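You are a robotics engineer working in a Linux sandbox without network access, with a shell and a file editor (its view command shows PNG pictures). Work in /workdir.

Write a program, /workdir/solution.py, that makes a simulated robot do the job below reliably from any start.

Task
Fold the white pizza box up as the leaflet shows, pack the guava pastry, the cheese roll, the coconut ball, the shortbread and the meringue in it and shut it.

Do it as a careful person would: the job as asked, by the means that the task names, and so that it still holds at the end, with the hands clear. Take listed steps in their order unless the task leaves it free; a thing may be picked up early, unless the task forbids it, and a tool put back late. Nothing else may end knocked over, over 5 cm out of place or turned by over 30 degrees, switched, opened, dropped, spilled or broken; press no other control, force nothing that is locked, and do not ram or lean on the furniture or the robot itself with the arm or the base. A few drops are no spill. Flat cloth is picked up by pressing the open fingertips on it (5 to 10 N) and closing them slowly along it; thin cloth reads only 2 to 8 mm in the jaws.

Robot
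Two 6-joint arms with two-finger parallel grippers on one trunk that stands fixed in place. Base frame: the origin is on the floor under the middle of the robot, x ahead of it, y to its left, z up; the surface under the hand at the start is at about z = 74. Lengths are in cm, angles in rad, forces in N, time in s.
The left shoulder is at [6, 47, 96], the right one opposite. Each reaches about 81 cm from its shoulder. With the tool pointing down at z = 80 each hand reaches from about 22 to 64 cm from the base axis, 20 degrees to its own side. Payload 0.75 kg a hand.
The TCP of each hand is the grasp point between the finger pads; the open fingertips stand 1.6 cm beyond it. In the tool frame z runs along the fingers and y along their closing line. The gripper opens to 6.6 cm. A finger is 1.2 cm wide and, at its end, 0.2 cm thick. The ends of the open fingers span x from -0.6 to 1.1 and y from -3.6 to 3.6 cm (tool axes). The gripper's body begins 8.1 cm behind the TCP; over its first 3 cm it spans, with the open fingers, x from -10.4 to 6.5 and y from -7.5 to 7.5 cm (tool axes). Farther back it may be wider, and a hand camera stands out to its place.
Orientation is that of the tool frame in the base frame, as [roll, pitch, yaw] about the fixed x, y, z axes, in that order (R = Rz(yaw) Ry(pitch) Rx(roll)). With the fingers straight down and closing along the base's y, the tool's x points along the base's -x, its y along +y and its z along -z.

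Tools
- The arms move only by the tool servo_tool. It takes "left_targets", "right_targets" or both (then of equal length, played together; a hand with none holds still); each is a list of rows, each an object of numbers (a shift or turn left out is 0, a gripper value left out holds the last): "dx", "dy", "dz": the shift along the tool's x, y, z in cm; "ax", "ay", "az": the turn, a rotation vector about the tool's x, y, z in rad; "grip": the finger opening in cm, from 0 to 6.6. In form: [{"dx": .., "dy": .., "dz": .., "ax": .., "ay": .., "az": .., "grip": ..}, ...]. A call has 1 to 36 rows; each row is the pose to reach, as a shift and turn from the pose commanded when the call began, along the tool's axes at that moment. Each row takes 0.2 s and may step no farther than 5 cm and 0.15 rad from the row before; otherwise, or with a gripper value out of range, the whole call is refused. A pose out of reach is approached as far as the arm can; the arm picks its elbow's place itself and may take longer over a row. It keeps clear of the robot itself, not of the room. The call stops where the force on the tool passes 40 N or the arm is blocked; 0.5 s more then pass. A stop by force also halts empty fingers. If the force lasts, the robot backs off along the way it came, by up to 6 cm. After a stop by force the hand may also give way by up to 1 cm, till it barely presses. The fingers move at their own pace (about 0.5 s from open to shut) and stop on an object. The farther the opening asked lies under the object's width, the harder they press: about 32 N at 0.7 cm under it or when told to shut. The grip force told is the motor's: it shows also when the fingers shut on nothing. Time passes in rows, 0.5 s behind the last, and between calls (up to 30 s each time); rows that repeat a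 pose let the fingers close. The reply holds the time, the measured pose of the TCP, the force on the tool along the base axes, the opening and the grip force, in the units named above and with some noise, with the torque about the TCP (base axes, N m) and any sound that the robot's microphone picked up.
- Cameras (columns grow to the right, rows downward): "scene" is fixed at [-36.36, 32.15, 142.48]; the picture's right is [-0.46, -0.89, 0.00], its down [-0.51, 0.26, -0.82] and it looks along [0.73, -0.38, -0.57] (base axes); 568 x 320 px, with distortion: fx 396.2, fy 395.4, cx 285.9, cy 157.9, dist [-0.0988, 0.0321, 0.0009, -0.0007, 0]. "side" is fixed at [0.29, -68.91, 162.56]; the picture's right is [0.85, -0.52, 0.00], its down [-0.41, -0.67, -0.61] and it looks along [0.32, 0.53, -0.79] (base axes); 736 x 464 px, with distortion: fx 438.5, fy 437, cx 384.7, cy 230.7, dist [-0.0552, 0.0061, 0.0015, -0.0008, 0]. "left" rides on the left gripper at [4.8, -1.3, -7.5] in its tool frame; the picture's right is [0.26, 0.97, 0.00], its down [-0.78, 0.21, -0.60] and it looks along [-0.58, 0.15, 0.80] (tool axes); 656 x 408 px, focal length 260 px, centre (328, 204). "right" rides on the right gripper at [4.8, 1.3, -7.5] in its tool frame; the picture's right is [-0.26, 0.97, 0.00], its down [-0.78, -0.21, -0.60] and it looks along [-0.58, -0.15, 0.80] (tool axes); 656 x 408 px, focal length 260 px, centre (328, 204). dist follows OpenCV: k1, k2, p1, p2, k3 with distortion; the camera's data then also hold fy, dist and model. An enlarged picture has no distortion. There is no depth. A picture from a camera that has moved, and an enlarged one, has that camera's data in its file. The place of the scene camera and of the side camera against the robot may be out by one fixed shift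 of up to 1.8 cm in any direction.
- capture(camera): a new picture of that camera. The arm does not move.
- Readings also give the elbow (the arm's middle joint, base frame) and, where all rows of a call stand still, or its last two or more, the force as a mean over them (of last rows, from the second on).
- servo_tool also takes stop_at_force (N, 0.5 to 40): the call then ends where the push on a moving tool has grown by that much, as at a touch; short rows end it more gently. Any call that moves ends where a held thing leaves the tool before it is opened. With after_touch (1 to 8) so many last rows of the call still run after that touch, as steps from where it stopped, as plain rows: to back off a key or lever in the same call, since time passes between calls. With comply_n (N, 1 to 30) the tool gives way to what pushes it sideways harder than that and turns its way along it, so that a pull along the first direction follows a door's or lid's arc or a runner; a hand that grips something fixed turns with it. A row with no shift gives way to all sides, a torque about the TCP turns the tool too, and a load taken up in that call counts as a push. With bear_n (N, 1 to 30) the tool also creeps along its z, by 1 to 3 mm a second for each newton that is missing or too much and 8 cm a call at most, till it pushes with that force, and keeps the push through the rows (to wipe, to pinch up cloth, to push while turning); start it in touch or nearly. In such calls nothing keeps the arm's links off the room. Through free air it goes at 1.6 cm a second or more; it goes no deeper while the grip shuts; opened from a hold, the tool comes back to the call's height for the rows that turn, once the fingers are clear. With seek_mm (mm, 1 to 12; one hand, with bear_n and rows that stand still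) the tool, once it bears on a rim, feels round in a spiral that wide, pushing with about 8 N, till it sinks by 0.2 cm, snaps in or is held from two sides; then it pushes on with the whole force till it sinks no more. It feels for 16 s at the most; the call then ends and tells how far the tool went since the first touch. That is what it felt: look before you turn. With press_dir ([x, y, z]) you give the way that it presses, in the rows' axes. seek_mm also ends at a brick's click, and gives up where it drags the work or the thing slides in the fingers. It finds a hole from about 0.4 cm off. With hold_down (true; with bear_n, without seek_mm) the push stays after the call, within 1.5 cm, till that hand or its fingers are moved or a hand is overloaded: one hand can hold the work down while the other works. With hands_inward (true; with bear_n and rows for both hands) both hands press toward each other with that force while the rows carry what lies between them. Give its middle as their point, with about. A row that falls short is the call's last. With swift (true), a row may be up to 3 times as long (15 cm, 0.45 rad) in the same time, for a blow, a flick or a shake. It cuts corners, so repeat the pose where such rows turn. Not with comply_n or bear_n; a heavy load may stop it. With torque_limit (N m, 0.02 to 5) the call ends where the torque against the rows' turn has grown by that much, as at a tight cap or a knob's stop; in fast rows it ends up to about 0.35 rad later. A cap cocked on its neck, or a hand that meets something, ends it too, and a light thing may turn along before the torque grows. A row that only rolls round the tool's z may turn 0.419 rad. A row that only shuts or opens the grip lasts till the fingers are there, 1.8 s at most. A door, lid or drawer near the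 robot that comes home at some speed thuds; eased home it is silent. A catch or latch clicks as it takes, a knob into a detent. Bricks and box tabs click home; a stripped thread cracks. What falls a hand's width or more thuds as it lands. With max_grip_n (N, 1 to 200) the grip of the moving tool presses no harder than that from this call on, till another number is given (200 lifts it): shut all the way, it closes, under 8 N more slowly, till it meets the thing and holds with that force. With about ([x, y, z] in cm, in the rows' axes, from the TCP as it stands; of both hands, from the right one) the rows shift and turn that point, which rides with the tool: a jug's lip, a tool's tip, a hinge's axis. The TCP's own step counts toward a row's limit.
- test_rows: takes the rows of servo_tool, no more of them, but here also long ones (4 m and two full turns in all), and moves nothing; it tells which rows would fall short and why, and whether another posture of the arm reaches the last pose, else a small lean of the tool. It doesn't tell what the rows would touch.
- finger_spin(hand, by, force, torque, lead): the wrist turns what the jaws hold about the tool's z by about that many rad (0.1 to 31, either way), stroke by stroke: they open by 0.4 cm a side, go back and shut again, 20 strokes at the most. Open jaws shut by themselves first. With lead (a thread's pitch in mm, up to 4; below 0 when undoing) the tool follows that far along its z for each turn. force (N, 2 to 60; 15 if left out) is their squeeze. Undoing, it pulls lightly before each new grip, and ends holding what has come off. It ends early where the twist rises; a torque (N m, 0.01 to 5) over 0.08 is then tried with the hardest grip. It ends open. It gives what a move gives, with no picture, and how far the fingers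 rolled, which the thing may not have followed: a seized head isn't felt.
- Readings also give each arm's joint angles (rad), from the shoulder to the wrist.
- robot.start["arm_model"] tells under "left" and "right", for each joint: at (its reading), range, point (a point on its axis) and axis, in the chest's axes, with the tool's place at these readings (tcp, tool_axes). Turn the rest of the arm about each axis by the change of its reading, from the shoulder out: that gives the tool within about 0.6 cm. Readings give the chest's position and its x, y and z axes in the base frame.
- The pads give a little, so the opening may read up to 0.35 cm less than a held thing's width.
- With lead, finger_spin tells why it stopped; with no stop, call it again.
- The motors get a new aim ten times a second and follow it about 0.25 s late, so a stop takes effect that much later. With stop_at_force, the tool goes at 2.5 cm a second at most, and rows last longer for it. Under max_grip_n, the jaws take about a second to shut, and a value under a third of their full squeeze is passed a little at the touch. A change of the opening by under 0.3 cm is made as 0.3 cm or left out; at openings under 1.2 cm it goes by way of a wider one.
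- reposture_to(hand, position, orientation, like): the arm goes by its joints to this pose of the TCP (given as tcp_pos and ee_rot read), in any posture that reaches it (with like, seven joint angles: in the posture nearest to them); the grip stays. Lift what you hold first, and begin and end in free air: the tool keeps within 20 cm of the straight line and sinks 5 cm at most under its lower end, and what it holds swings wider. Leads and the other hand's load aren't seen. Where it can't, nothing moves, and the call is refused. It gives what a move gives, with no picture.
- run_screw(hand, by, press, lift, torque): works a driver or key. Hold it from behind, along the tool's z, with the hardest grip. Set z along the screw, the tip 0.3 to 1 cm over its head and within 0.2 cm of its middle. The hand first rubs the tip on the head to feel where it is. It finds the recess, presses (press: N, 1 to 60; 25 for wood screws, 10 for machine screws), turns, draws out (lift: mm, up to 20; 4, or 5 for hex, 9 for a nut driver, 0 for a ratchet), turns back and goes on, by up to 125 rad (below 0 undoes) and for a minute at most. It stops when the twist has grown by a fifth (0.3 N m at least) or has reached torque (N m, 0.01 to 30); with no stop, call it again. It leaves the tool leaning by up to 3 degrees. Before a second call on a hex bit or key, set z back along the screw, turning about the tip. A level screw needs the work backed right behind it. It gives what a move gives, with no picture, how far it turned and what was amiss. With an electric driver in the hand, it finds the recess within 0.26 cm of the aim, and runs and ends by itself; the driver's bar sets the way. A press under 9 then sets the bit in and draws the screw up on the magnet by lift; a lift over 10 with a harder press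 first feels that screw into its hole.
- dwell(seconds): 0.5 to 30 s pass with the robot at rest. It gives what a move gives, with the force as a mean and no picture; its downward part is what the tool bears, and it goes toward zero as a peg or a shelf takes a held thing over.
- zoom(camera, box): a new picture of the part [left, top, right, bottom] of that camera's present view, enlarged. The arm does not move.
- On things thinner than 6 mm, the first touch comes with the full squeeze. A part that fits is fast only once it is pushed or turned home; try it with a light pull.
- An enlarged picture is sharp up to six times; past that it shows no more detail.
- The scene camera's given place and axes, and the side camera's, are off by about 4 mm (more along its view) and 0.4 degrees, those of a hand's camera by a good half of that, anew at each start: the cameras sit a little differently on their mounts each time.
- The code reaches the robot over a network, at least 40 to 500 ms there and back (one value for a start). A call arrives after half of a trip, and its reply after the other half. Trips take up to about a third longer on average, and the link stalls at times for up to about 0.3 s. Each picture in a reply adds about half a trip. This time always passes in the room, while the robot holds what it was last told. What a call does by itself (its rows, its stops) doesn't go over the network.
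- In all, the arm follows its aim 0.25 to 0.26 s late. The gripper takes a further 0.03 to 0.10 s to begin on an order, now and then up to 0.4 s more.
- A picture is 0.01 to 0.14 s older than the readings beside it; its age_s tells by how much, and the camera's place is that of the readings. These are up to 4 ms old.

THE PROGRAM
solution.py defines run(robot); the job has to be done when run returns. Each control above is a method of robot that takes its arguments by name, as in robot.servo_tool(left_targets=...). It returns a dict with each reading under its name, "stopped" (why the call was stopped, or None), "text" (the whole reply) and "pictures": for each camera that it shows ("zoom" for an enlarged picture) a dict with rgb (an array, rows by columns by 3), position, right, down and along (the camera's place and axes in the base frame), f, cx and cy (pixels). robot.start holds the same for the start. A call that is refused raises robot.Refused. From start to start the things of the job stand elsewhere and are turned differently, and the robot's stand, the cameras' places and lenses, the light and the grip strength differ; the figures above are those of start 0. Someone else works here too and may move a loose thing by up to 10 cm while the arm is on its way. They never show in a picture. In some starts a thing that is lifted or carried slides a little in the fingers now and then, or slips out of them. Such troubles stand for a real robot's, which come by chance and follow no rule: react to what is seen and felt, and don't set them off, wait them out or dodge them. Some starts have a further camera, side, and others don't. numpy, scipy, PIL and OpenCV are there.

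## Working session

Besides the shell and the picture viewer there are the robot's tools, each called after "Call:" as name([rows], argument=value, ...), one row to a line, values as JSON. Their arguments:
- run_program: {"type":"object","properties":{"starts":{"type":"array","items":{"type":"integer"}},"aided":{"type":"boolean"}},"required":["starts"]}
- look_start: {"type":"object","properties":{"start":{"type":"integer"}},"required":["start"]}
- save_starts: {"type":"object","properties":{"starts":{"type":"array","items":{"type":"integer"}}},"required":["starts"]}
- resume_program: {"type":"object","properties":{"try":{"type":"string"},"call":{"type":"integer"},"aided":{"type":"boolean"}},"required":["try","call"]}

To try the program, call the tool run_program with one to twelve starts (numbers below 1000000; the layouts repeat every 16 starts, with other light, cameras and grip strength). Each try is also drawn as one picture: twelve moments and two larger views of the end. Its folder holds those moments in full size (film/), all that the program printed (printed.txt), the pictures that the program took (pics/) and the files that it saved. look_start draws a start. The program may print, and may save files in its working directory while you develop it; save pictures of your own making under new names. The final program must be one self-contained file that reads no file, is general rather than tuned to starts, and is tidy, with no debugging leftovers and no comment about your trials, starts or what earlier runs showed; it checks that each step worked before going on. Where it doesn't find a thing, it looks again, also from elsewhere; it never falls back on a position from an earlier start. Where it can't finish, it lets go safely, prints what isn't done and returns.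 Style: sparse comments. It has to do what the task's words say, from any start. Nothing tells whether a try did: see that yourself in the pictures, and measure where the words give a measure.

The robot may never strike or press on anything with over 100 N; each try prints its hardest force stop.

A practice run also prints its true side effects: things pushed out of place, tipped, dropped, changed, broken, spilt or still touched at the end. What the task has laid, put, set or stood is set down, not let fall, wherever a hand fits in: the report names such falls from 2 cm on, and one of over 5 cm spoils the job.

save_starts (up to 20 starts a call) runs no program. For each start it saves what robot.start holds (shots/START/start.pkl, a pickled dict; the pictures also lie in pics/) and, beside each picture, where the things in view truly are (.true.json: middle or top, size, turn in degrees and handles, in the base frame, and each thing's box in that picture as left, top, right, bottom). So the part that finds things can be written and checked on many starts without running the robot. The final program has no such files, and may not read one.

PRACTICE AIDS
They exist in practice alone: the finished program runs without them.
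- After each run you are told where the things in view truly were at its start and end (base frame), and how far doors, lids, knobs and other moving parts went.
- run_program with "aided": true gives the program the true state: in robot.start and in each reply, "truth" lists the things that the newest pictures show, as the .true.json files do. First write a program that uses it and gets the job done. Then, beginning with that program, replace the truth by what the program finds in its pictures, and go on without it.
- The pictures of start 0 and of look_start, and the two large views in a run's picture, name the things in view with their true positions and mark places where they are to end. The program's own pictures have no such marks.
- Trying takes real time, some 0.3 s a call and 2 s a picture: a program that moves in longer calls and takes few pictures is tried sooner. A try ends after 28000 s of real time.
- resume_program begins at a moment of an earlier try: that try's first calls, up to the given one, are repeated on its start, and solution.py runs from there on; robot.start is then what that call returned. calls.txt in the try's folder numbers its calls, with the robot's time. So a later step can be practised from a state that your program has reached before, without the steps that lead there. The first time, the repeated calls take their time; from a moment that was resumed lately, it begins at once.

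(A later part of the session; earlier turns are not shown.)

Call:
run_program(starts=[11,8,3,5], aided=true)

```text
start 11: the program ran to its end; ended at 145 s after 85 calls; force stops 0; side effects: none; picture: runs/037_start11/film.png
truly, at the start (base frame, cm): white pizza box middle [42.0, -26.5, 74.1], turned 168.0 degrees; guava pastry middle [40.4, 18.2, 75.4], turned -109.0 degrees; white pizza box inside top [42.0, -26.6, 74.3], turned 168.0 degrees; cheese roll middle [37.8, 10.2, 75.5], turned -109.0 degrees; coconut ball middle [48.4, 14.8, 75.8], turned -114.0 degrees; shortbread middle [47.8, 5.9, 75.3], turned -114.0 degrees; meringue middle [56.3, 11.3, 75.9], turned -112.0 degrees; white pizza box right front ear middle [31.2, -11.8, 74.1], turned to -0.0 degrees (shut 90.0, open 0.0); white pizza box right side middle [28.7, -23.8, 74.1], turned to 0.0 degrees (shut 90.0, open 0.0); white pizza box front wall middle [44.5, -14.6, 74.1], turned to -0.0 degrees (shut 90.0, open 0.0); white pizza box wall top middle [45.0, -12.0, 74.1], turned to -0.0 degrees (shut 90.0, open 0.0); white pizza box inner wall middle [45.5, -9.3, 74.1], turned to 0.0 degrees (shut 90.0, open 0.0); baking sheet middle [46.7, 10.9, 74.4], turned -113.0 degrees; white pizza box right back ear middle [26.3, -35.5, 74.1], turned to 0.0 degrees (shut 90.0, open 0.0); white pizza box back wall middle [39.6, -38.3, 74.1], turned to -0.0 degrees (shut 90.0, open 0.0); white pizza box left front ear middle [57.8, -17.2, 74.1], turned to -0.0 degrees (shut 90.0, open 0.0)
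truly, at the end (base frame, cm): white pizza box middle [39.1, -26.0, 74.1], turned 168.0 degrees; guava pastry middle [40.4, 18.2, 75.4], turned -109.0 degrees; white pizza box inside top [39.1, -26.1, 74.3], turned 168.0 degrees; cheese roll middle [37.8, 10.2, 75.5], turned -109.0 degrees; coconut ball middle [48.4, 14.8, 75.8], turned -114.0 degrees; shortbread middle [47.8, 5.9, 75.3], turned -114.0 degrees; meringue middle [56.3, 11.3, 75.9], turned -112.0 degrees; white pizza box right side middle [25.9, -23.1, 74.2], turned to 0.2 degrees (shut 90.0, open 0.0); white pizza box right front ear middle [28.4, -11.1, 74.2], turned to 0.1 degrees (shut 90.0, open 0.0); white pizza box right back ear middle [23.4, -34.9, 74.2], turned to 0.2 degrees (shut 90.0, open 0.0); white pizza box front wall middle [41.7, -14.1, 74.2], turned to 0.1 degrees (shut 90.0, open 0.0); white pizza box back wall middle [36.6, -37.8, 74.1], turned to -0.0 degrees (shut 90.0, open 0.0); white pizza box wall top middle [42.2, -11.5, 74.2], turned to -0.0 degrees (shut 90.0, open 0.0); white pizza box inner wall middle [42.8, -8.8, 74.2], turned to -0.0 degrees (shut 90.0, open 0.0); white pizza box left side middle [50.4, -28.4, 76.5], turned to 81.8 degrees (shut 90.0, open 0.0); white pizza box right lid wing middle [21.8, -46.7, 74.1], turned to -0.0 degrees (shut 90.0, open 0.0)
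truly, parts that move: white pizza box right front ear turns from 90 (shut) to 0 (open) degrees: -0 at the start, -0 to 0.1 on the way, 0.1 at the end; white pizza box right side turns from 90 (shut) to 0 (open) degrees: 0 at the start, 0 to 0.2 on the way, 0.2 at the end; white pizza box front wall turns from 90 (shut) to 0 (open) degrees: -0 at the start, -0 to 0.2 on the way, 0.1 at the end; white pizza box wall top turns from 90 (shut) to 0 (open) degrees: -0 at the start, -0 to -0 on the way, -0 at the end; white pizza box inner wall turns from 90 (shut) to 0 (open) degrees: 0 at the start, 0 to 0 on the way, -0 at the end; white pizza box right back ear turns from 90 (shut) to 0 (open) degrees: 0 at the start, 0 to 0.2 on the way, 0.2 at the end; white pizza box back wall turns from 90 (shut) to 0 (open) degrees: -0 at the start, -0 to 0.1 on the way, -0 at the end; white pizza box left front ear turns from 90 (shut) to 0 (open) degrees: -0 at the start, -19.8 to 0.1 on the way, -5.5 at the end

start 8: the program ran to its end; ended at 568 s after 220 calls; force stops 0; side effects: none; picture: runs/037_start8/film.png
truly, at the start (base frame, cm): white pizza box middle [43.4, -13.2, 74.1], turned -178.0 degrees; guava pastry middle [43.5, 31.8, 75.4], turned 164.0 degrees; white pizza box inside top [43.4, -13.4, 74.3], turned -178.0 degrees; cheese roll middle [35.3, 33.9, 75.5], turned 164.0 degrees; coconut ball middle [40.5, 23.6, 75.8], turned 159.0 degrees; shortbread middle [31.5, 23.7, 75.3], turned 159.0 degrees; meringue middle [37.4, 15.5, 75.9], turned 161.0 degrees; white pizza box right front ear middle [29.4, -1.5, 74.1], turned to -0.0 degrees (shut 90.0, open 0.0); white pizza box front wall middle [43.0, -1.1, 74.1], turned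 to -0.0 degrees (shut 90.0, open 0.0); white pizza box right side middle [29.9, -13.7, 74.1], turned to 0.0 degrees (shut 90.0, open 0.0); white pizza box wall top middle [42.9, 1.6, 74.1], turned to -0.0 degrees (shut 90.0, open 0.0); white pizza box inner wall middle [42.8, 4.3, 74.1], turned to 0.0 degrees (shut 90.0, open 0.0); white pizza box right back ear middle [30.3, -25.7, 74.1], turned to 0.0 degrees (shut 90.0, open 0.0); white pizza box back wall middle [43.9, -25.3, 74.1], turned to -0.0 degrees (shut 90.0, open 0.0); white pizza box left front ear middle [56.5, -0.5, 74.1], turned to -0.0 degrees (shut 90.0, open 0.0); white pizza box left side middle [57.0, -12.7, 74.1], turned to 0.0 degrees (shut 90.0, open 0.0)
truly, at the end (base frame, cm): white pizza box middle [35.5, -24.4, 74.2], turned 180.0 degrees; guava pastry middle [43.5, 31.8, 75.4], turned 164.0 degrees; white pizza box inside top [35.5, -24.6, 74.3], turned 180.0 degrees; cheese roll middle [35.3, 33.9, 75.5], turned 164.0 degrees; coconut ball middle [40.5, 23.6, 75.8], turned 159.0 degrees; shortbread middle [31.5, 23.7, 75.3], turned 159.0 degrees; meringue middle [37.4, 15.5, 75.9], turned 161.0 degrees; white pizza box inner wall middle [35.5, -13.2, 80.5], turned to 3.1 degrees (shut 90.0, open 0.0); white pizza box wall top middle [35.5, -11.8, 78.1], turned to 66.9 degrees (shut 90.0, open 0.0); white pizza box front wall middle [35.5, -13.2, 76.0], turned to 49.8 degrees (shut 90.0, open 0.0); white pizza box left front ear middle [44.5, -14.4, 77.2], turned to 75.8 degrees (shut 90.0, open 0.0); white pizza box right front ear middle [26.2, -14.2, 77.3], turned to 72.5 degrees (shut 90.0, open 0.0); white pizza box left side middle [47.2, -24.5, 76.5], turned to 76.0 degrees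 (shut 90.0, open 0.0); white pizza box right side middle [23.6, -24.4, 76.4], turned to 71.5 degrees (shut 90.0, open 0.0); white pizza box left back ear middle [44.8, -34.9, 77.1], turned to 66.0 degrees (shut 90.0, open 0.0); white pizza box right back ear middle [25.8, -35.0, 77.2], turned to 63.2 degrees (shut 90.0, open 0.0)
truly, parts that move: white pizza box right front ear turns from 90 (shut) to 0 (open) degrees: -0 at the start, -7.1 to 130.3 on the way, 72.5 at the end; white pizza box front wall turns from 90 (shut) to 0 (open) degrees: -0 at the start, -0.9 to 92.1 on the way, 49.8 at the end; white pizza box right side turns from 90 (shut) to 0 (open) degrees: 0 at the start, 0 to 137.2 on the way, 71.5 at the end; white pizza box wall top turns from 90 (shut) to 0 (open) degrees: -0 at the start, -0 to 150 on the way, 66.9 at the end; white pizza box inner wall turns from 90 (shut) to 0 (open) degrees: 0 at the start, -1.4 to 17.2 on the way, 3.1 at the end; white pizza box right back ear turns from 90 (shut) to 0 (open) degrees: 0 at the start, -7.1 to 124.1 on the way, 63.2 at the end; white pizza box back wall turns from 90 (shut) to 0 (open) degrees: -0 at the start, -2.7 to 0.1 on the way, -0.1 at the end; white pizza box left front ear turns from 90 (shut) to 0 (open) degrees: -0 at the start, -27.3 to 119.2 on the way, 75.8 at the end

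start 3: the program ran to its end; ended at 652 s after 269 calls; force stops 1, the hardest at 40 N; side effects: none; picture: runs/037_start3/film.png
truly, at the start (base frame, cm): white pizza box middle [34.3, -25.3, 74.1], turned -166.0 degrees; guava pastry middle [36.3, 13.4, 75.4], turned -40.0 degrees; white pizza box inside top [34.3, -25.4, 74.3], turned -166.0 degrees; cheese roll middle [42.9, 8.1, 75.5], turned -40.0 degrees; coconut ball middle [42.4, 19.6, 75.8], turned -45.0 degrees; shortbread middle [50.5, 15.9, 75.3], turned -45.0 degrees; meringue middle [48.5, 25.8, 75.9], turned -43.0 degrees; white pizza box front wall middle [31.4, -13.5, 74.1], turned to -0.0 degrees (shut 90.0, open 0.0); white pizza box left front ear middle [44.5, -10.1, 74.1], turned to -0.0 degrees (shut 90.0, open 0.0); white pizza box wall top middle [30.7, -10.9, 74.1], turned to -0.0 degrees (shut 90.0, open 0.0); white pizza box left side middle [47.4, -22.0, 74.1], turned to 0.0 degrees (shut 90.0, open 0.0); white pizza box inner wall middle [30.1, -8.3, 74.1], turned to 0.0 degrees (shut 90.0, open 0.0); baking sheet middle [45.4, 16.7, 74.4], turned -44.0 degrees; white pizza box back wall middle [37.1, -37.0, 74.1], turned to -0.0 degrees (shut 90.0, open 0.0); white pizza box right front ear middle [18.2, -16.6, 74.1], turned to -0.0 degrees (shut 90.0, open 0.0); white pizza box left back ear middle [50.3, -33.7, 74.1], turned to 0.0 degrees (shut 90.0, open 0.0)
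truly, at the end (base frame, cm): white pizza box middle [34.8, -18.9, 74.2], turned 179.0 degrees; guava pastry middle [36.3, 13.4, 75.4], turned -40.0 degrees; white pizza box inside top [34.8, -19.1, 74.3], turned 179.0 degrees; cheese roll middle [42.9, 8.1, 75.5], turned -40.0 degrees; coconut ball middle [42.4, 19.6, 75.8], turned -45.0 degrees; shortbread middle [50.5, 15.9, 75.3], turned -45.0 degrees; meringue middle [48.5, 25.8, 75.9], turned -43.0 degrees; white pizza box inner wall middle [35.0, -10.0, 79.3], turned to 36.1 degrees (shut 90.0, open 0.0); white pizza box wall top middle [35.1, -7.4, 78.7], turned to 71.7 degrees (shut 90.0, open 0.0); white pizza box front wall middle [35.0, -8.2, 76.3], turned to 63.7 degrees (shut 90.0, open 0.0); white pizza box left front ear middle [43.4, -9.6, 76.7], turned to 86.2 degrees (shut 90.0, open 0.0); white pizza box right front ear middle [26.6, -9.3, 76.7], turned to 86.2 degrees (shut 90.0, open 0.0); white pizza box left side middle [46.1, -19.2, 76.6], turned to 86.0 degrees (shut 90.0, open 0.0); white pizza box right side middle [23.5, -18.7, 76.6], turned to 86.0 degrees (shut 90.0, open 0.0); white pizza box left back ear middle [43.5, -29.6, 76.7], turned to 65.0 degrees (shut 90.0, open 0.0); white pizza box right back ear middle [25.7, -29.3, 76.7], turned to 62.0 degrees (shut 90.0, open 0.0)
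truly, parts that move: white pizza box front wall turns from 90 (shut) to 0 (open) degrees: -0 at the start, -0.2 to 115.5 on the way, 63.7 at the end; white pizza box left front ear turns from 90 (shut) to 0 (open) degrees: -0 at the start, -24.2 to 154.7 on the way, 86.2 at the end; white pizza box wall top turns from 90 (shut) to 0 (open) degrees: -0 at the start, -0.1 to 147.4 on the way, 71.7 at the end; white pizza box left side turns from 90 (shut) to 0 (open) degrees: 0 at the start, 0 to 145.5 on the way, 86 at the end; white pizza box inner wall turns from 90 (shut) to 0 (open) degrees: 0 at the start, -1.4 to 68.2 on the way, 36.1 at the end; white pizza box back wall turns from 90 (shut) to 0 (open) degrees: -0 at the start, -0.4 to 0.8 on the way, -0 at the end; white pizza box right front ear turns from 90 (shut) to 0 (open) degrees: -0 at the start, -21.4 to 155.2 on the way, 86.2 at the end; white pizza box left back ear turns from 90 (shut) to 0 (open) degrees: 0 at the start, -24.2 to 126.8 on the way, 65 at the end

start 5: the program ran to its end; ended at 511 s after 197 calls; force stops 0; side effects: none; picture: runs/037_start5/film.png
truly, at the start (base frame, cm): white pizza box middle [37.7, -28.2, 74.1], turned -170.0 degrees; guava pastry middle [42.3, 21.3, 75.4], turned -165.0 degrees; white pizza box inside top [37.7, -28.4, 74.3], turned -170.0 degrees; cheese roll middle [34.2, 18.8, 75.5], turned -165.0 degrees; coconut ball middle [43.9, 12.7, 75.8], turned -170.0 degrees; shortbread middle [36.2, 8.2, 75.3], turned -170.0 degrees; meringue middle [45.5, 4.2, 75.9], turned -168.0 degrees; white pizza box front wall middle [35.7, -16.3, 74.1], turned to -0.0 degrees (shut 90.0, open 0.0); white pizza box wall top middle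 [35.2, -13.6, 74.1], turned to -0.0 degrees (shut 90.0, open 0.0); white pizza box inner wall middle [34.8, -11.0, 74.1], turned to 0.0 degrees (shut 90.0, open 0.0); white pizza box left front ear middle [49.0, -13.9, 74.1], turned to -0.0 degrees (shut 90.0, open 0.0); white pizza box left side middle [51.1, -26.0, 74.1], turned to 0.0 degrees (shut 90.0, open 0.0); white pizza box right front ear middle [22.3, -18.4, 74.1], turned to -0.0 degrees (shut 90.0, open 0.0); white pizza box right side middle [24.3, -30.5, 74.1], turned to 0.0 degrees (shut 90.0, open 0.0); baking sheet middle [39.8, 11.9, 74.4], turned -169.0 degrees; white pizza box back wall middle [39.7, -40.1, 74.1], turned to -0.0 degrees (shut 90.0, open 0.0)
truly, at the end (base frame, cm): white pizza box middle [42.6, -37.1, 74.2], turned -177.0 degrees; guava pastry middle [42.3, 21.3, 75.4], turned -165.0 degrees; white pizza box inside top [42.6, -37.3, 74.3], turned -177.0 degrees; cheese roll middle [34.2, 18.8, 75.5], turned -165.0 degrees; coconut ball middle [43.9, 12.7, 75.8], turned -170.0 degrees; shortbread middle [36.2, 8.2, 75.3], turned -170.0 degrees; meringue middle [45.5, 4.2, 75.9], turned -168.0 degrees; white pizza box front wall middle [42.0, -25.1, 74.2], turned to -0.3 degrees (shut 90.0, open 0.0); white pizza box left front ear middle [51.7, -26.1, 77.4], turned to 64.2 degrees (shut 90.0, open 0.0); white pizza box right front ear middle [32.7, -27.1, 77.3], turned to 65.7 degrees (shut 90.0, open 0.0); white pizza box wall top middle [41.9, -22.3, 74.2], turned to 2.9 degrees (shut 90.0, open 0.0); white pizza box inner wall middle [41.8, -19.9, 75.3], turned to 25.1 degrees (shut 90.0, open 0.0); white pizza box left side middle [54.6, -36.6, 76.4], turned to 68.0 degrees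 (shut 90.0, open 0.0); white pizza box right side middle [30.7, -37.7, 76.5], turned to 71.4 degrees (shut 90.0, open 0.0); white pizza box left back ear middle [52.8, -47.1, 77.3], turned to 66.3 degrees (shut 90.0, open 0.0); white pizza box right back ear middle [33.5, -48.2, 77.2], turned to 62.8 degrees (shut 90.0, open 0.0)
truly, parts that move: white pizza box front wall turns from 90 (shut) to 0 (open) degrees: -0 at the start, -1.6 to 0.4 on the way, -0.3 at the end; white pizza box wall top turns from 90 (shut) to 0 (open) degrees: -0 at the start, -0.3 to 17 on the way, 2.9 at the end; white pizza box inner wall turns from 90 (shut) to 0 (open) degrees: 0 at the start, -1.4 to 145.1 on the way, 25.1 at the end; white pizza box left front ear turns from 90 (shut) to 0 (open) degrees: -0 at the start, -39.7 to 123.4 on the way, 64.2 at the end; white pizza box left side turns from 90 (shut) to 0 (open) degrees: 0 at the start, 0 to 147.3 on the way, 68 at the end; white pizza box right front ear turns from 90 (shut) to 0 (open) degrees: -0 at the start, -14.6 to 127.9 on the way, 65.7 at the end; white pizza box right side turns from 90 (shut) to 0 (open) degrees: 0 at the start, 0 to 140.9 on the way, 71.4 at the end; white pizza box back wall turns from 90 (shut) to 0 (open) degrees: -0 at the start, -0.2 to 0.1 on the way, -0 at the end
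```

```bash
cd /workdir; tail -22 runs/037_start11/log.txt | cut -c1-260; echo ======; tail -62 runs/037_start3/log.txt | cut -c1-260
```

```text
up        #73 t132 r (-16.4 -0.0 6.6) (-9.8 0.0 6.9) e(0.1 0.0 0.1) F(-1 -0 -4) w6.59/0 box(39.1 -26.0 -12.0 0.0 0.0) side+=82
   ok r #75 n151 s0.96 u0 at(38.6 -26.3 -12.9) off(-0.5 -0.3 -0.9) fear+=-5 bear+=-5 side-=-0
press     #76 t136 r (-16.4 -0.0 0.1) (-9.8 -0.0 0.3) e(0.0 0.0 0.0) F(2 1 2) w6.59/0 box(39.1 -26.0 -12.0 0.0 0.0) side+=82 right hand out of reach, approached as far as the arm can: row 8 (row 8: the arm would meet the robot's body; 
close     #76 t136 r (-16.4 -0.0 0.1) (-9.8 -0.0 0.3) e(0.0 0.0 0.0) F(2 1 2) w6.59/0 box(39.1 -26.0 -12.0 0.0 0.0) side+=82 right hand out of reach, approached as far as the arm can: row 8 (row 8: the arm would meet the robot's body; 
up        #78 t138 r (-16.5 -0.0 6.5) (-9.9 0.0 6.8) e(-0.1 0.0 -0.1) F(-1 -1 -5) w6.59/0 box(39.1 -26.0 -12.0 0.0 0.0) side+=82
   ok r #80 n150 s0.95 u1 at(38.6 -26.3 -12.9) off(-0.5 -0.3 -0.9) fear+=-5 bear+=-5 side-=-0
press     #81 t141 r (-16.6 0.0 0.6) (-10.0 0.0 0.8) e(0.0 0.0 0.0) F(2 1 1) w6.59/0 box(39.1 -26.0 -12.0 0.0 0.0) side+=82 right hand out of reach, approached as far as the arm can: row 7 (row 7: the arm would meet the robot's body; 
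close     #81 t141 r (-16.6 0.0 0.6) (-10.0 0.0 0.8) e(0.0 0.0 0.0) F(2 1 1) w6.59/0 box(39.1 -26.0 -12.0 0.0 0.0) side+=82 right hand out of reach, approached as far as the arm can: row 7 (row 7: the arm would meet the robot's body; 
up        #83 t144 r (-16.5 0.1 7.2) (-9.9 0.1 7.4) e(0.1 0.1 0.1) F(-1 -0 -4) w6.59/0 box(39.1 -26.0 -12.0 0.0 0.0) side+=82
   ok r #85 n149 s0.94 u0 at(38.6 -26.3 -12.8) off(-0.5 -0.3 -0.8) fear+=-5 bear+=-5 side-=-0
Traceback (most recent call last):
  File "/workdir/dev/tracing.py", line 21, in guard
    try: f()
         ~^^
  File "solution.py", line 8, in go
    for n in('side+','side-'): g.crease(n,78,147)
                               ~~~~~~~~^^^^^^^^^^
  File "/workdir/dev/fold.py", line 191, in crease
    raise Unfinished(f'the {name} does not stay up')
hands.Unfinished: the side- does not stay up

end 09:39:06 261 cpu 8
======
tilt      #199 t473 r (-0.3 14.0 2.4) (-0.2 9.1 0.3) e(-0.2 0.1 -0.1) F(3 8 14) w5.32/5 box(41.8 -27.1 -4.0 0.0 0.0) front=27 inner=4 top=89 fear+=64 fear-=67 side+=69 side-=71 bear+=65
tilt      #200 t476 r (-0.3 12.5 3.9) (-0.3 9.4 0.4) e(-0.3 0.3 -0.1) F(1 6 23) w4.62/3 box(41.7 -27.4 -4.0 0.0 0.0) front=47 top=91 fear+=81 fear-=79 side+=69 side-=71 bear+=65
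up        #201 t481 r (-0.1 15.5 10.1) (-0.1 9.1 10.2) e(-0.1 -0.1 -0.1) F(1 0 -4) w6.43/0 box(41.7 -27.6 -4.0 0.1 0.0) inner=4 top=76 front=18 fear+=62 fear-=67 side+=71 side-=72 bear+=65 bear-=62
   ok r #203 n158 s0.83 u1 at(41.5 -28.8 -5.5) off(-0.2 -1.2 -1.5) front=18 top=77 inner=0!4 fear+=63 bear+=66 side-=70 fear-=64 bear-=63
press     #204 t489 r (-0.2 14.5 0.0) (-0.1 8.1 0.2) e(-0.1 -0.1 -0.1) F(-1 2 25) w6.37/0 box(41.7 -27.6 -4.0 0.0 0.0) front=18 top=75 inner=4 fear-=67 fear+=62 side-=72 side+=71 bear+=65
close     #205 t490 r (-0.1 14.1 0.0) (-0.1 8.1 0.2) e(-0.1 -0.0 -0.1) F(2 7 29) w5.97/5 box(41.7 -27.7 -4.0 0.0 0.0) front=21 top=75 inner=4 fear-=67 fear+=62 side-=72 side+=71 bear+=65
tilt      #206 t493 r (-0.2 13.0 2.4) (-0.2 8.3 0.3) e(-0.2 0.0 -0.1) F(4 8 14) w5.08/5 box(41.6 -27.9 -4.0 0.0 0.0) front=54 top=75 inner=3 fear-=75 fear+=75 side-=70 side+=70 bear+=65
tilt      #207 t496 r (-0.3 11.8 3.0) (-0.3 8.7 0.3) e(-0.3 0.2 -0.2) F(2 6 19) w4.10/6 box(41.6 -28.2 -4.0 0.0 0.0) front=74 top=70 inner=2 fear-=93 fear+=94 side-=70 side+=70 bear+=65
up        #208 t501 r (-0.0 14.9 10.3) (-0.0 8.4 10.3) e(-0.0 0.0 0.0) F(1 -0 -3) w6.56/0 box(41.6 -28.7 -4.0 0.1 0.0) inner=2 top=70 front=36 fear+=62 fear-=67 side+=70 side-=70 bear+=65 bear-=62
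   ok r #210 n181 s0.95 u4 at(41.5 -29.8 -5.7) off(-0.1 -1.1 -1.7) front=35 top=68 fear+=63 bear+=66 side-=70 fear-=64 bear-=63
press     #211 t507 r (-0.1 13.7 0.0) (-0.1 7.2 0.2) e(-0.1 -0.1 -0.1) F(-4 1 24) w6.51/0 box(41.6 -28.7 -4.0 0.0 0.0) front=36 top=70 inner=2 fear+=62 fear-=67 side+=70 side-=70 bear+=65
close     #212 t509 r (-0.1 12.5 0.0) (-0.1 7.3 0.2) e(-0.1 -0.5 -0.1) F(-3 3 34) w5.24/4 box(41.6 -28.7 -4.0 0.0 0.0) front=49 top=70 inner=2 fear+=70 fear-=71 side+=68 side-=70 bear+=65
tilt      #213 t511 r (-0.1 10.1 1.5) (-0.1 7.4 0.3) e(-0.1 -0.5 -0.4) F(3 4 13) w3.00/5 box(41.6 -28.7 -4.0 0.0 0.0) front=99 top=57 fear+=130 fear-=134 side+=71 side-=72 bear+=65
tilt      #214 t514 r (-0.2 9.4 2.0) (-0.2 7.5 0.3) e(-0.2 0.2 0.0) F(-0 3 24) w2.62/6 box(41.6 -28.7 -4.0 0.0 0.0) front=116 top=53 fear+=155 fear-=155 side+=54 side-=54 bear+=65
up        #215 t519 r (0.0 13.9 7.3) (0.0 7.3 7.3) e(0.0 -0.0 0.0) F(-0 -0 -4) w6.59/0 box(41.7 -29.1 -4.0 0.0 0.0) top=59 front=61 fear+=84 fear-=85 side+=65 side-=63 bear+=65 bear-=62
   ok r #217 n181 s0.93 u4 at(41.7 -30.3 -5.8) off(-0.0 -1.2 -1.8) front=61 top=60 fear+=74!84 bear+=66 side-=70!63 fear-=74!85 bear-=63
   ok r #219 n164 s0.80 u1 at(41.7 -30.2 -5.9) off(0.0 -1.1 -1.9) inner=19!1 fear+=82 bear+=66 side-=70 fear-=74 bear-=63
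shifted   #222 t536 r (8.3 -3.1 7.7) (14.8 -3.1 7.7) e(0.1 -0.1 -0.1) F(1 -0 -4) w6.59/0 box(34.8 -20.2 2.0 0.1 0.0) side+=83 bear+=65 fear+=84 front=60 top=59
   NO r #223 n101 s0.23 u0 at(35.1 -21.1 0.3) off(0.3 -0.9 -1.7) inner=19!1 side+=67!83 bear+=66 side-=70 fear-=74 bear-=63
   ok r #223 n91 s0.73 u0 at(33.8 -21.1 0.0) off(-1.0 -0.9 -2.0) inner=19!1 side+=67!83 bear+=66 side-=70 fear-=74 bear-=63
   ok l #227 n428 s0.95 u10 at(33.8 -21.1 0.2) off(-1.0 -0.9 -1.8) front=59 inner=10!1 side+=81 bear+=65 side-=63 fear-=75!85 bear-=64
learn     #227 t549 l (0.9 16.3 21.1) (-5.7 16.8 20.5) e(-0.1 0.1 -0.2) F(-8 13 -4) w6.59/0 box(34.8 -20.2 2.0 0.1 0.0) top=59 front=60 fear-=85 fear+=84 side-=64 side+=83
   ok l #229 n168 s0.84 u2 at(33.7 -21.0 0.4) off(-1.1 -0.8 -1.6) inner=10!1 bear+=65 fear-=75!85 bear-=63
learn     #229 t555 l (-2.8 16.1 14.8) (-5.1 10.0 15.8) e(0.1 0.1 -0.6) F(6 -13 0) w6.59/0 box(34.8 -20.2 2.0 0.1 0.0) top=59 fear-=85 front=60 fear+=84 side-=64 side+=83 bear-=62
   ok l #231 n228 s0.91 u3 at(33.6 -20.9 0.5) off(-1.2 -0.7 -1.5) inner=9!1 bear+=65 fear-=77!85
learn     #231 t561 l (-6.5 9.3 12.6) (-1.2 6.7 15.6) e(0.2 0.1 0.1) F(1 -0 1) w6.59/0 box(34.8 -20.2 2.0 0.1 0.0) top=59 fear-=85 front=60 side-=64 fear+=84 side+=83 bear-=62
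   ok l #233 n389 s0.88 u2 at(33.6 -20.9 0.5) off(-1.2 -0.7 -1.5) top=54!59 inner=10!1 bear+=65 fear-=78!85
learn     #233 t568 l (-1.7 13.1 13.1) (-8.2 12.8 11.9) e(0.1 -0.1 0.5) F(0 -2 2) w6.59/0 box(34.8 -20.2 2.0 0.1 0.0) top=59 fear-=85 front=60 fear+=84 side-=64 side+=83 bear-=62
   ok l #235 n336 s1.00 u2 at(33.6 -20.9 0.5) off(-1.2 -0.7 -1.5) top=53!59 inner=10!1 fear-=78!85
learn     #235 t574 l (-3.3 9.5 13.6) (-6.4 14.6 10.9) e(0.1 0.1 0.2) F(1 -2 3) w6.59/0 box(34.8 -20.2 2.0 0.1 0.0) top=59 fear-=85 front=60 fear+=84 side-=64 side+=83 bear-=62
   ok l #237 n286 s0.90 u2 at(33.6 -20.9 0.5) off(-1.2 -0.7 -1.5) top=54!59 inner=10!1 fear-=78!85
learn     #237 t577 l (-1.9 9.1 13.1) (-8.2 8.7 11.2) e(-0.0 -0.1 0.1) F(1 -1 2) w6.59/0 box(34.8 -20.2 2.0 0.1 0.0) fear-=85 top=59 front=60 side-=64 fear+=84 side+=83 bear-=62
   ok r #240 n219 s0.89 u4 at(34.7 -21.0 0.8) off(-0.1 -0.8 -1.2) top=52!59 inner=10!1 fear+=85 fear-=78!85
raised    #242 t593 r (4.1 10.2 0.7) (4.1 6.9 0.2) e(0.1 -0.2 -0.1) F(2 5 20) w3.27/0 box(34.8 -20.3 2.0 0.0 0.0) fear+=94 front=88 top=59 side+=82 fear-=110 side-=66 bear+=65
tilted    #243 t597 r (4.0 10.4 4.0) (4.1 6.9 0.3) e(0.1 -0.2 -0.2) F(1 2 20) w5.13/0 box(34.9 -20.4 2.0 0.0 0.0) fear+=99 front=91 top=59 side+=83 fear-=112 side-=73 bear+=65
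near      #244 t600 l (-5.6 11.5 12.4) (-5.6 11.5 12.4) e(-0.1 0.1 -0.0) F(2 -2 4) w0.00/25 box(34.9 -20.4 2.0 0.0 0.0) fear+=99 front=91 top=59 side+=83 fear-=112 side-=73 bear+=65
poke 85   #245 t603 l (-5.3 5.8 6.2) (-5.3 5.8 6.2) e(0.2 0.3 0.4) F(-5 16 11) w0.00/25 box(34.9 -20.4 2.0 0.0 0.0) fear+=100 front=91 top=60 inner=17 fear-=116 side+=83 side-=78 bear-=62 bear+=65
dither 98 #246 t605 l (-5.2 5.3 5.9) (-5.2 5.3 5.9) e(0.3 -0.1 0.2) F(4 -10 1) w0.00/25 box(34.9 -20.4 2.0 0.0 0.0) fear+=100 front=91 inner=19 top=66 fear-=110 side-=84 side+=85 bear-=62 bear+=65
dither 102 #247 t607 l (-5.1 5.3 5.6) (-5.1 5.3 5.6) e(0.4 -0.1 0.1) F(3 -8 0) w0.00/25 box(34.9 -20.5 2.0 0.0 0.0) fear+=100 inner=18 front=91 top=72 fear-=106 side-=86 side+=86 bear-=62 bear+=65
dither 106 #248 t609 l (-5.5 5.3 4.9) (-5.5 5.3 4.9) e(0.0 -0.1 -0.4) F(5 -12 -1) w0.00/25 box(34.9 -20.5 2.0 0.0 0.0) fear+=100 inner=15 front=91 top=86 fear-=101 side-=90 side+=90 bear-=62 bear+=65
dither 110 #249 t612 l (-5.8 5.2 4.5) (-5.8 5.2 4.5) e(-0.3 -0.1 -0.6) F(3 -12 -4) w0.00/25 box(34.9 -20.5 2.0 0.0 0.0) fear+=96 inner=13 front=91 top=93 fear-=96 side-=92 side+=92 bear-=62 bear+=65
dither 112 #250 t614 l (-5.8 5.2 4.4) (-5.8 5.2 4.4) e(-0.3 -0.1 -0.6) F(4 -12 -2) w0.00/25 box(34.9 -20.5 2.0 0.0 0.0) fear+=96 inner=13 front=91 top=95 fear-=96 side-=92 side+=92 bear-=62 bear+=65
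poke 120  #251 t615 l (-5.7 5.6 3.4) (-5.7 5.6 3.4) e(-0.2 0.0 -0.3) F(-4 6 6) w0.00/25 box(34.9 -20.5 2.0 0.0 0.0) fear+=94 inner=27 fear-=94 front=91 top=99 side-=92 side+=92 bear-=62 bear+=65
regrasp   #252 t620 r (4.2 10.1 1.0) (4.2 4.7 0.9) e(0.2 0.4 0.2) F(-5 -3 2) w5.35/2 box(34.2 -19.7 -3.0 0.0 0.0) fear+=90 inner=23 front=88 top=98 fear-=90 side-=92 side+=92 bear-=62 bear+=65
poke 140  #253 t622 l (-5.4 6.8 1.5) (-5.4 6.8 1.5) e(0.1 0.8 -1.1) F(-5 8 5) w0.00/25 box(34.0 -19.7 -5.0 0.0 0.0) fear+=90 inner=48 fear-=90 front=88 top=98 side-=92 side+=92 bear-=62 bear+=65
closing   #254 t624 r (4.5 9.1 0.7) (4.5 5.9 0.8) e(0.0 0.0 0.0) F(2 2 1) w3.27/0 box(33.3 -20.0 -12.0 0.0 0.0) fear+=90 inner=57 front=89 fear-=90 top=98 side-=91 side+=92 bear-=62 stopped in row 5 (right hand): the held thing left the tool; the commanded pos
left off  #255 t626 l (-8.4 9.2 10.8) (-8.4 9.2 10.8) e(-0.3 -0.2 0.2) F(4 -11 -2) w0.00/25 box(33.4 -20.1 -12.0 0.0 0.0) fear+=90 inner=58 front=89 top=98 fear-=90 side+=92 side-=91 bear+=65 bear-=62
close 2.4 #256 t628 r (4.2 9.9 1.2) (4.1 7.3 1.2) e(0.2 0.1 0.3) F(-4 -6 2) w2.62/12 box(34.1 -19.7 -5.0 0.3 1.0) fear+=90 inner=61 front=89 top=97 fear-=90 side+=92 side-=91 bear+=65 bear-=62
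close 1.8 #257 t629 r (4.0 10.1 1.0) (4.0 7.6 0.9) e(-0.0 0.1 0.1) F(4 5 0) w2.51/30 box(34.2 -19.7 -3.0 0.1 1.0) fear+=90 inner=62 front=89 top=97 fear-=90 side+=91 side-=91 bear+=65
close 1.4 #258 t630 r (4.0 10.3 1.1) (4.0 7.8 1.0) e(-0.0 0.1 0.1) F(5 4 0) w2.48/29 box(34.3 -19.6 -2.0 0.2 1.0) fear+=90 inner=64 front=89 top=96 fear-=90 side+=91 side-=91 bear+=65
close 1.1 #259 t631 r (4.1 10.3 1.2) (4.1 7.9 1.0) e(0.1 -0.0 0.1) F(4 2 0) w2.48/29 box(34.4 -19.5 -3.0 0.2 1.0) fear+=90 inner=65 front=89 top=95 fear-=90 side+=91 side-=91 bear+=65
close 0.9 #260 t632 r (4.1 10.5 1.2) (4.1 8.0 1.0) e(0.1 0.0 0.2) F(5 5 1) w2.46/28 box(34.4 -19.4 -2.0 0.2 1.0) fear+=90 inner=66 front=89 top=94 fear-=90 side+=90 side-=90 bear+=65
squeezed  #261 t634 r (4.1 10.5 1.2) (4.1 8.1 1.0) e(0.1 0.1 0.2) F(4 5 1) w2.43/27 box(34.4 -19.4 -2.0 0.2 1.0) fear+=90 inner=68 front=89 top=92 fear-=90 side+=89 side-=89 bear+=65
free      #262 t637 r (3.9 12.8 10.0) (3.8 6.2 10.0) e(-0.1 0.1 -0.3) F(1 -0 -5) w6.56/0 box(34.8 -18.9 -1.0 0.1 0.0) inner=36 top=72 fear-=86 fear+=86 front=64 side-=86 side+=86 bear-=62 bear+=65
   NO r #265 n72 s0.39 u3 at(34.6 -22.0 -1.7) off(-0.2 -3.1 -0.7) front=60!64 top=52!72 inner=10!36 side+=81!86 side-=64!86 fear-=78!86
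   NO r #265 n77 s0.28 u5 at(34.6 -22.4 -1.9) off(-0.2 -3.5 -0.9) front=61!64 top=52!72 inner=10!36 side+=81!86 side-=64!86 fear-=78!86
   NO r #265 n78 s0.28 u1 at(34.5 -22.5 -2.1) off(-0.3 -3.6 -1.1) front=60!64 top=52!72 inner=10!36 side+=81!86 side-=64!86 fear-=78!86
   ok r #267 n267 s0.97 u5 at(34.9 -19.9 -2.2) off(0.1 -1.0 -1.2) front=62 top=53!72 inner=63!36 side+=84 bear+=66 side-=64!86 fear-=78!86
   NO r #269 n86 s0.69 u0 at(34.9 -19.8 -2.1) off(0.1 -0.9 -1.1) top=52!72 inner=63!36 side-=64!86 fear-=78!86
   NO r #269 n88 s0.69 u0 at(34.9 -19.8 -2.1) off(0.1 -0.9 -1.1) top=52!72 inner=63!36 side-=64!86 fear-=78!86
   ok r #269 n113 s0.98 u2 at(34.9 -19.7 -2.1) off(0.1 -0.8 -1.1) top=70 inner=39 side-=64!86 fear-=78!86
end 09:56:01 1276 cpu 54
```

```bash
cd /workdir; ls runs/037_start3 | grep -v pkl; ls runs/037_start3/pics | tail -12; ls runs/037_start3/film; tail -32 runs/037_start3/calls.txt | cut -c1-200; echo; tail -50 runs/037_start8/log.txt | cut -c1-240
```

```text
calls.txt
film
film.png
log.txt
pics
printed.txt
solution.py
279_left.json
279_left.png
281_left.json
281_left.png
285_right.json
285_right.png
311_right.json
311_right.png
313_right.json
313_right.png
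315_right.json
315_right.png
00_0s.png
01_31s.png
02_62s.png
03_85s.png
04_113s.png
05_147s.png
06_198s.png
07_251s.png
08_318s.png
09_395s.png
10_526s.png
11_652s.png
238 583.2 s servo_tool
239 586.2 s servo_tool
240 586.4 s capture
241 588.0 s servo_tool
242 593.1 s servo_tool
243 596.9 s servo_tool
244 599.9 s servo_tool
245 603.4 s servo_tool
246 605.4 s servo_tool
247 607.3 s servo_tool
248 609.3 s servo_tool
249 611.5 s servo_tool
250 613.6 s servo_tool
251 615.4 s servo_tool
252 620.0 s servo_tool
253 621.5 s servo_tool
254 623.6 s servo_tool
255 625.5 s servo_tool
256 627.6 s servo_tool
257 628.7 s servo_tool
258 629.9 s servo_tool
259 631.1 s servo_tool
260 632.2 s servo_tool
261 634.0 s servo_tool
262 636.6 s servo_tool
263 639.9 s servo_tool
264 641.3 s servo_tool
265 641.5 s capture
266 646.2 s servo_tool
267 646.4 s capture
268 651.1 s servo_tool
269 651.3 s capture

shifted   #165 t414 r (8.1 -2.9 7.7) (14.7 -2.9 7.8) e(-0.1 0.1 -0.0) F(0 1 -4) w6.60/0 box(35.6 -21.4 0.0 0.0 0.0) side+=82 bear+=66 fear+=68 front=25 top=67 bear-=63
   ok r #166 n113 s0.77 u1 at(33.9 -21.0 0.6) off(-1.7 0.4 0.6) front=39!25 side+=73!82 fear+=62!68 bear+=66 side-=69 fear-=68 bear-=63
   ok l #170 n534 s0.86 u7 at(34.1 -21.2 0.3) off(-1.5 0.2 0.3) front=26 fear+=62!68 bear+=71 side-=69 fear-=71!67 bear-=62
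learn     #170 t426 l (-0.1 18.7 20.7) (-6.7 19.0 20.8) e(0.3 0.1 -0.4) F(-6 13 -4) w6.60/0 box(35.6 -21.4 0.0 0.0 0.0) top=67 fear-=67 front=25 fear+=68 side-=70
   ok l #172 n251 s0.93 u5 at(34.1 -21.2 0.3) off(-1.5 0.2 0.3) top=64!67 inner=4!0 side+=80 fear+=68 bear+=69 fear-=71!67
learn     #172 t434 l (-2.7 16.2 14.9) (-5.0 10.1 15.9) e(0.2 0.2 -0.6) F(2 -2 2) w6.60/0 box(35.6 -21.4 0.0 0.0 0.0) top=67 fear-=67 front=25 fear+=68 side-=70 side+=82 bear-=63
   ok l #174 n257 s0.87 u3 at(34.3 -21.3 -0.0) off(-1.3 0.1 -0.0) top=63!67 inner=4!0 fear-=71!67
learn     #174 t440 l (-6.2 9.4 11.7) (-0.9 6.8 14.7) e(0.3 0.1 -0.7) F(5 -10 -1) w6.60/0 box(35.6 -21.4 0.0 0.0 0.0) fear-=67 top=67 front=25 side-=70 fear+=68 side+=82 bear-=63
   ok l #176 n387 s0.83 u1 at(34.3 -21.3 -0.1) off(-1.3 0.1 -0.1) top=63!67 inner=4!0 fear-=71!67
learn     #176 t447 l (-1.8 13.1 12.7) (-8.3 12.8 11.5) e(-0.1 -0.0 0.1) F(0 -2 2) w6.60/0 box(35.6 -21.4 0.0 0.0 0.0) fear-=67 top=67 front=25 fear+=68 side-=70 side+=82 bear-=63
   ok l #178 n367 s0.94 u1 at(34.3 -21.3 -0.1) off(-1.3 0.1 -0.1) top=63!67 inner=4!0 fear-=71!67
learn     #178 t455 l (-3.4 9.4 13.4) (-6.5 14.6 10.6) e(0.1 -0.0 0.0) F(1 -0 2) w6.60/0 box(35.6 -21.4 0.0 0.0 0.0) fear-=67 top=67 front=25 side-=70 fear+=68 side+=82 bear-=63
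   ok l #180 n342 s0.97 u0 at(34.3 -21.3 -0.1) off(-1.3 0.1 -0.1) top=63!67 inner=4!0 fear-=71!67
learn     #180 t461 l (-1.7 9.4 12.9) (-8.0 8.9 11.0) e(0.2 0.2 -0.1) F(1 -1 3) w6.60/0 box(35.6 -21.4 0.0 0.0 0.0) fear-=67 top=67 front=25 side-=70 fear+=68 side+=82 bear-=63
   ok r #183 n160 s0.94 u1 at(34.8 -21.5 0.0) off(-0.8 -0.1 0.0) top=63!67 inner=3!0 fear-=71!67
raised    #185 t475 r (4.0 10.3 0.6) (4.0 7.7 0.2) e(0.0 0.0 0.0) F(-1 0 4) w2.64/3 box(35.6 -21.4 0.0 0.0 0.0) front=87 top=53 fear+=100 side+=72 fear-=102 side-=69 bear+=66 stopped in row 19 (right hand): the held thing left the tool; the
tilted    #186 t479 r (4.1 10.8 3.7) (4.1 7.7 0.3) e(0.1 -0.1 -0.1) F(-0 3 22) w4.63/0 box(35.6 -21.4 0.0 0.0 0.0) front=90 top=55 fear+=103 side+=77 fear-=106 side-=73 bear+=66
near      #187 t482 l (-5.3 11.5 12.1) (-5.3 11.5 12.1) e(0.2 0.1 -0.4) F(2 -1 3) w0.00/19 box(35.6 -21.4 0.0 0.0 0.0) front=90 top=55 fear+=103 side+=77 fear-=106 side-=73 bear+=66
poke 85   #188 t486 l (-5.2 5.3 6.1) (-5.2 5.3 6.1) e(0.3 -0.2 0.2) F(-4 16 10) w0.00/19 box(35.6 -21.5 0.0 0.0 0.0) front=92 top=71 fear+=110 inner=6 fear-=116 side-=82 side+=84 bear-=63 bear+=66
dither 98 #189 t488 l (-5.1 5.0 5.9) (-5.1 5.0 5.9) e(0.4 -0.4 0.2) F(2 -8 3) w0.00/19 box(35.6 -21.5 0.0 0.0 0.0) front=92 top=74 fear+=110 inner=7 fear-=117 side-=84 side+=85 bear-=63 bear+=66
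dither 102 #190 t490 l (-5.1 4.9 5.8) (-5.1 4.9 5.8) e(0.4 -0.4 0.3) F(3 -11 1) w0.00/19 box(35.6 -21.5 0.0 0.0 0.0) front=91 top=78 fear+=110 inner=6 fear-=116 side-=85 side+=86 bear-=63 bear+=66
dither 106 #191 t492 l (-5.3 5.2 4.9) (-5.3 5.2 4.9) e(0.2 -0.1 -0.4) F(4 -13 -1) w0.00/19 box(35.6 -21.5 0.0 0.0 0.0) front=90 fear+=90 inner=5 top=92 fear-=108 side-=92 side+=92 bear-=63 bear+=66
dither 110 #192 t494 l (-5.2 5.0 4.9) (-5.2 5.0 4.9) e(0.3 -0.3 -0.3) F(4 -14 -0) w0.00/19 box(35.6 -21.5 0.0 0.0 0.0) front=90 fear+=90 inner=6 top=92 fear-=107 side-=92 side+=91 bear-=63 bear+=66
dither 112 #193 t496 l (-5.3 4.9 4.7) (-5.3 4.9 4.7) e(0.2 -0.4 -0.3) F(5 -13 0) w0.00/19 box(35.6 -21.5 0.0 0.0 0.0) front=90 fear+=90 inner=6 top=92 fear-=106 side-=92 side+=91 bear-=63 bear+=66
poke 120  #194 t498 l (-5.3 4.9 4.6) (-5.3 4.9 4.6) e(0.2 -0.7 0.9) F(-4 13 14) w0.00/19 box(35.6 -21.5 0.0 0.0 0.0) front=90 fear+=90 inner=9 top=92 fear-=105 side-=92 side+=91 bear-=63 bear+=66
dither 108 #195 t500 l (-5.5 5.1 4.7) (-5.5 5.1 4.7) e(-0.0 -0.2 -0.5) F(5 -14 -0) w0.00/20 box(35.6 -21.5 0.0 0.0 0.0) front=90 fear+=90 inner=6 top=93 fear-=104 side-=92 side+=91 bear-=63 bear+=66
dither 111 #196 t502 l (-5.5 5.0 4.5) (-5.5 5.0 4.5) e(-0.0 -0.3 -0.5) F(5 -13 -2) w0.00/18 box(35.6 -21.5 0.0 0.0 0.0) front=90 fear+=90 inner=6 top=95 fear-=100 side-=92 side+=91 bear-=63 bear+=66
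dither 114 #197 t504 l (-5.7 4.9 4.5) (-5.7 4.9 4.5) e(-0.2 -0.4 -0.4) F(3 -15 -2) w0.00/19 box(35.6 -21.5 0.0 0.0 0.0) front=90 fear+=90 inner=6 top=96 fear-=100 side-=92 side+=91 bear-=63 bear+=66
dither 114 #198 t507 l (-5.9 4.9 4.4) (-5.9 4.9 4.4) e(-0.4 -0.4 -0.6) F(4 -14 -2) w0.00/18 box(35.6 -21.5 0.0 0.0 0.0) front=90 inner=7 fear+=90 top=98 fear-=96 side-=92 side+=91 bear-=63 bear+=66
poke 120  #199 t508 l (-5.5 5.1 3.7) (-5.5 5.1 3.7) e(0.0 -0.4 0.0) F(-3 8 7) w0.00/18 box(35.6 -21.5 0.0 0.0 0.0) inner=15 front=90 fear+=90 top=99 fear-=93 side-=91 side+=91 bear-=63 bear+=66
regrasp   #200 t513 r (4.7 10.0 1.6) (4.6 4.6 1.5) e(0.6 0.2 0.7) F(-3 -6 10) w5.42/0 box(36.0 -22.5 -1.0 6.6 43.0) front=89 inner=16 fear+=90 top=98 fear-=90 side-=91 side+=91 bear-=63 back=-3
poke 140  #201 t515 l (-4.5 5.0 5.5) (-4.5 5.0 5.5) e(1.0 -1.1 2.8) F(-7 13 21) w0.00/19 box(36.1 -22.6 -1.0 6.4 42.0) front=87 fear+=90 inner=16 top=98 fear-=90 side-=91 side+=91 bear-=63 back=-3
closing   #202 t517 r (4.8 9.4 1.5) (4.7 4.8 1.5) e(0.8 -1.0 0.6) F(-10 -15 14) w4.58/24 box(36.3 -22.4 0.0 6.6 44.0) inner=17 fear+=90 front=87 top=98 fear-=90 side-=91 side+=91 bear-=63 back=-3
left off  #203 t519 l (-7.9 8.9 8.4) (-7.9 8.9 8.4) e(0.0 0.0 0.0) F(-1 3 -1) w0.00/19 box(35.6 -25.9 2.0 0.1 0.0) fear+=73 top=77 front=32 inner=5 fear-=68 side+=82 side-=77 bear+=66 stopped in row 5 (right hand): the held thing left the t
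close 2.4 #204 t520 r (4.2 9.6 1.1) (4.2 7.0 1.1) e(0.2 -0.2 0.3) F(-4 -5 2) w2.56/3 box(35.5 -25.6 2.0 0.1 0.0) fear+=72 top=77 front=33 inner=5 fear-=68 side+=81 side-=77 bear+=66
close 1.8 #205 t521 r (4.4 9.7 1.5) (4.4 7.5 1.4) e(0.4 -0.2 0.5) F(5 3 2) w2.22/9 box(35.5 -25.2 1.0 0.1 0.0) fear+=73 top=77 front=38 inner=5 fear-=69 side+=79 side-=75 bear+=66 bear-=63
close 1.4 #206 t523 r (4.5 9.6 1.8) (4.5 7.7 1.7) e(0.5 -0.3 0.8) F(3 1 5) w1.90/14 box(35.4 -24.9 0.0 0.1 0.0) fear+=74 top=73 front=43 inner=4 fear-=70 side+=78 side-=74 bear+=66 bear-=63
close 1.1 #207 t525 r (4.6 9.7 2.0) (4.6 8.0 1.9) e(0.6 -0.3 1.0) F(1 -2 8) w1.66/17 box(35.4 -24.6 0.0 0.1 0.0) fear+=75 top=68 front=48 inner=3 fear-=72 side+=76 side-=72 bear+=66 bear-=63
close 0.9 #208 t526 r (4.6 9.8 2.1) (4.6 8.2 2.0) e(0.6 -0.2 1.1) F(3 1 10) w1.64/16 box(35.5 -24.4 0.0 0.1 0.0) fear+=76 top=67 front=50 inner=3 fear-=72 side+=76 side-=72 bear+=66 bear-=63
squeezed  #209 t528 r (4.6 9.8 2.1) (4.6 8.2 2.0) e(0.6 -0.2 1.1) F(3 0 8) w1.64/16 box(35.5 -24.4 0.0 0.1 0.0) fear+=76 top=67 front=50 inner=3 fear-=73 side+=76 side-=72 bear+=66 bear-=63
free      #210 t530 r (3.9 12.6 10.1) (3.8 6.0 10.2) e(-0.2 -0.1 -0.1) F(-0 -0 -3) w6.60/0 box(35.5 -24.4 0.0 0.1 0.0) inner=3 fear-=72 top=67 fear+=76 front=50 side-=72 side+=76 bear-=63 bear+=66
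   NO r #213 n51 s0.40 u1 at(35.1 -21.8 -0.0) off(-0.4 2.6 -0.0) front=26!50 top=63!67 side+=81!76 fear+=68!76
   NO r #213 n77 s0.52 u3 at(34.7 -19.8 0.0) off(-0.8 4.6 0.0) front=26!50 top=63!67 side+=74 fear+=68!76
   NO r #213 n48 s0.36 u0 at(29.2 -28.5 -0.4) off(-6.3 -4.1 -0.4) front=26!50 top=63!67 side+=82!76 fear+=68!76
   ok r #215 n417 s0.86 u4 at(34.7 -24.2 -0.3) off(-0.8 0.2 -0.3) front=27!50 top=115!67 inner=42!3 side+=75 bear+=66 side-=72
   NO r #217 n124 s0.49 u1 at(34.7 -24.8 -0.2) off(-0.8 -0.4 -0.2) front=27!50 top=115!67 inner=42!3 fear+=68!76
   NO r #217 n128 s0.48 u1 at(34.7 -24.7 -0.2) off(-0.8 -0.3 -0.2) front=27!50 top=115!67 inner=42!3 fear+=68!76
   NO r #217 n62 s0.70 u2 at(29.7 -27.2 -0.3) off(-5.8 -2.8 -0.3) front=26!50 top=115!67 inner=43!3 fear+=68!76
   ok r #219 n423 s0.87 u1 at(34.7 -24.2 -0.2) off(-0.8 0.2 -0.2) front=28!50 top=118!67 inner=39!3
end 09:53:00 1095 cpu 69
```

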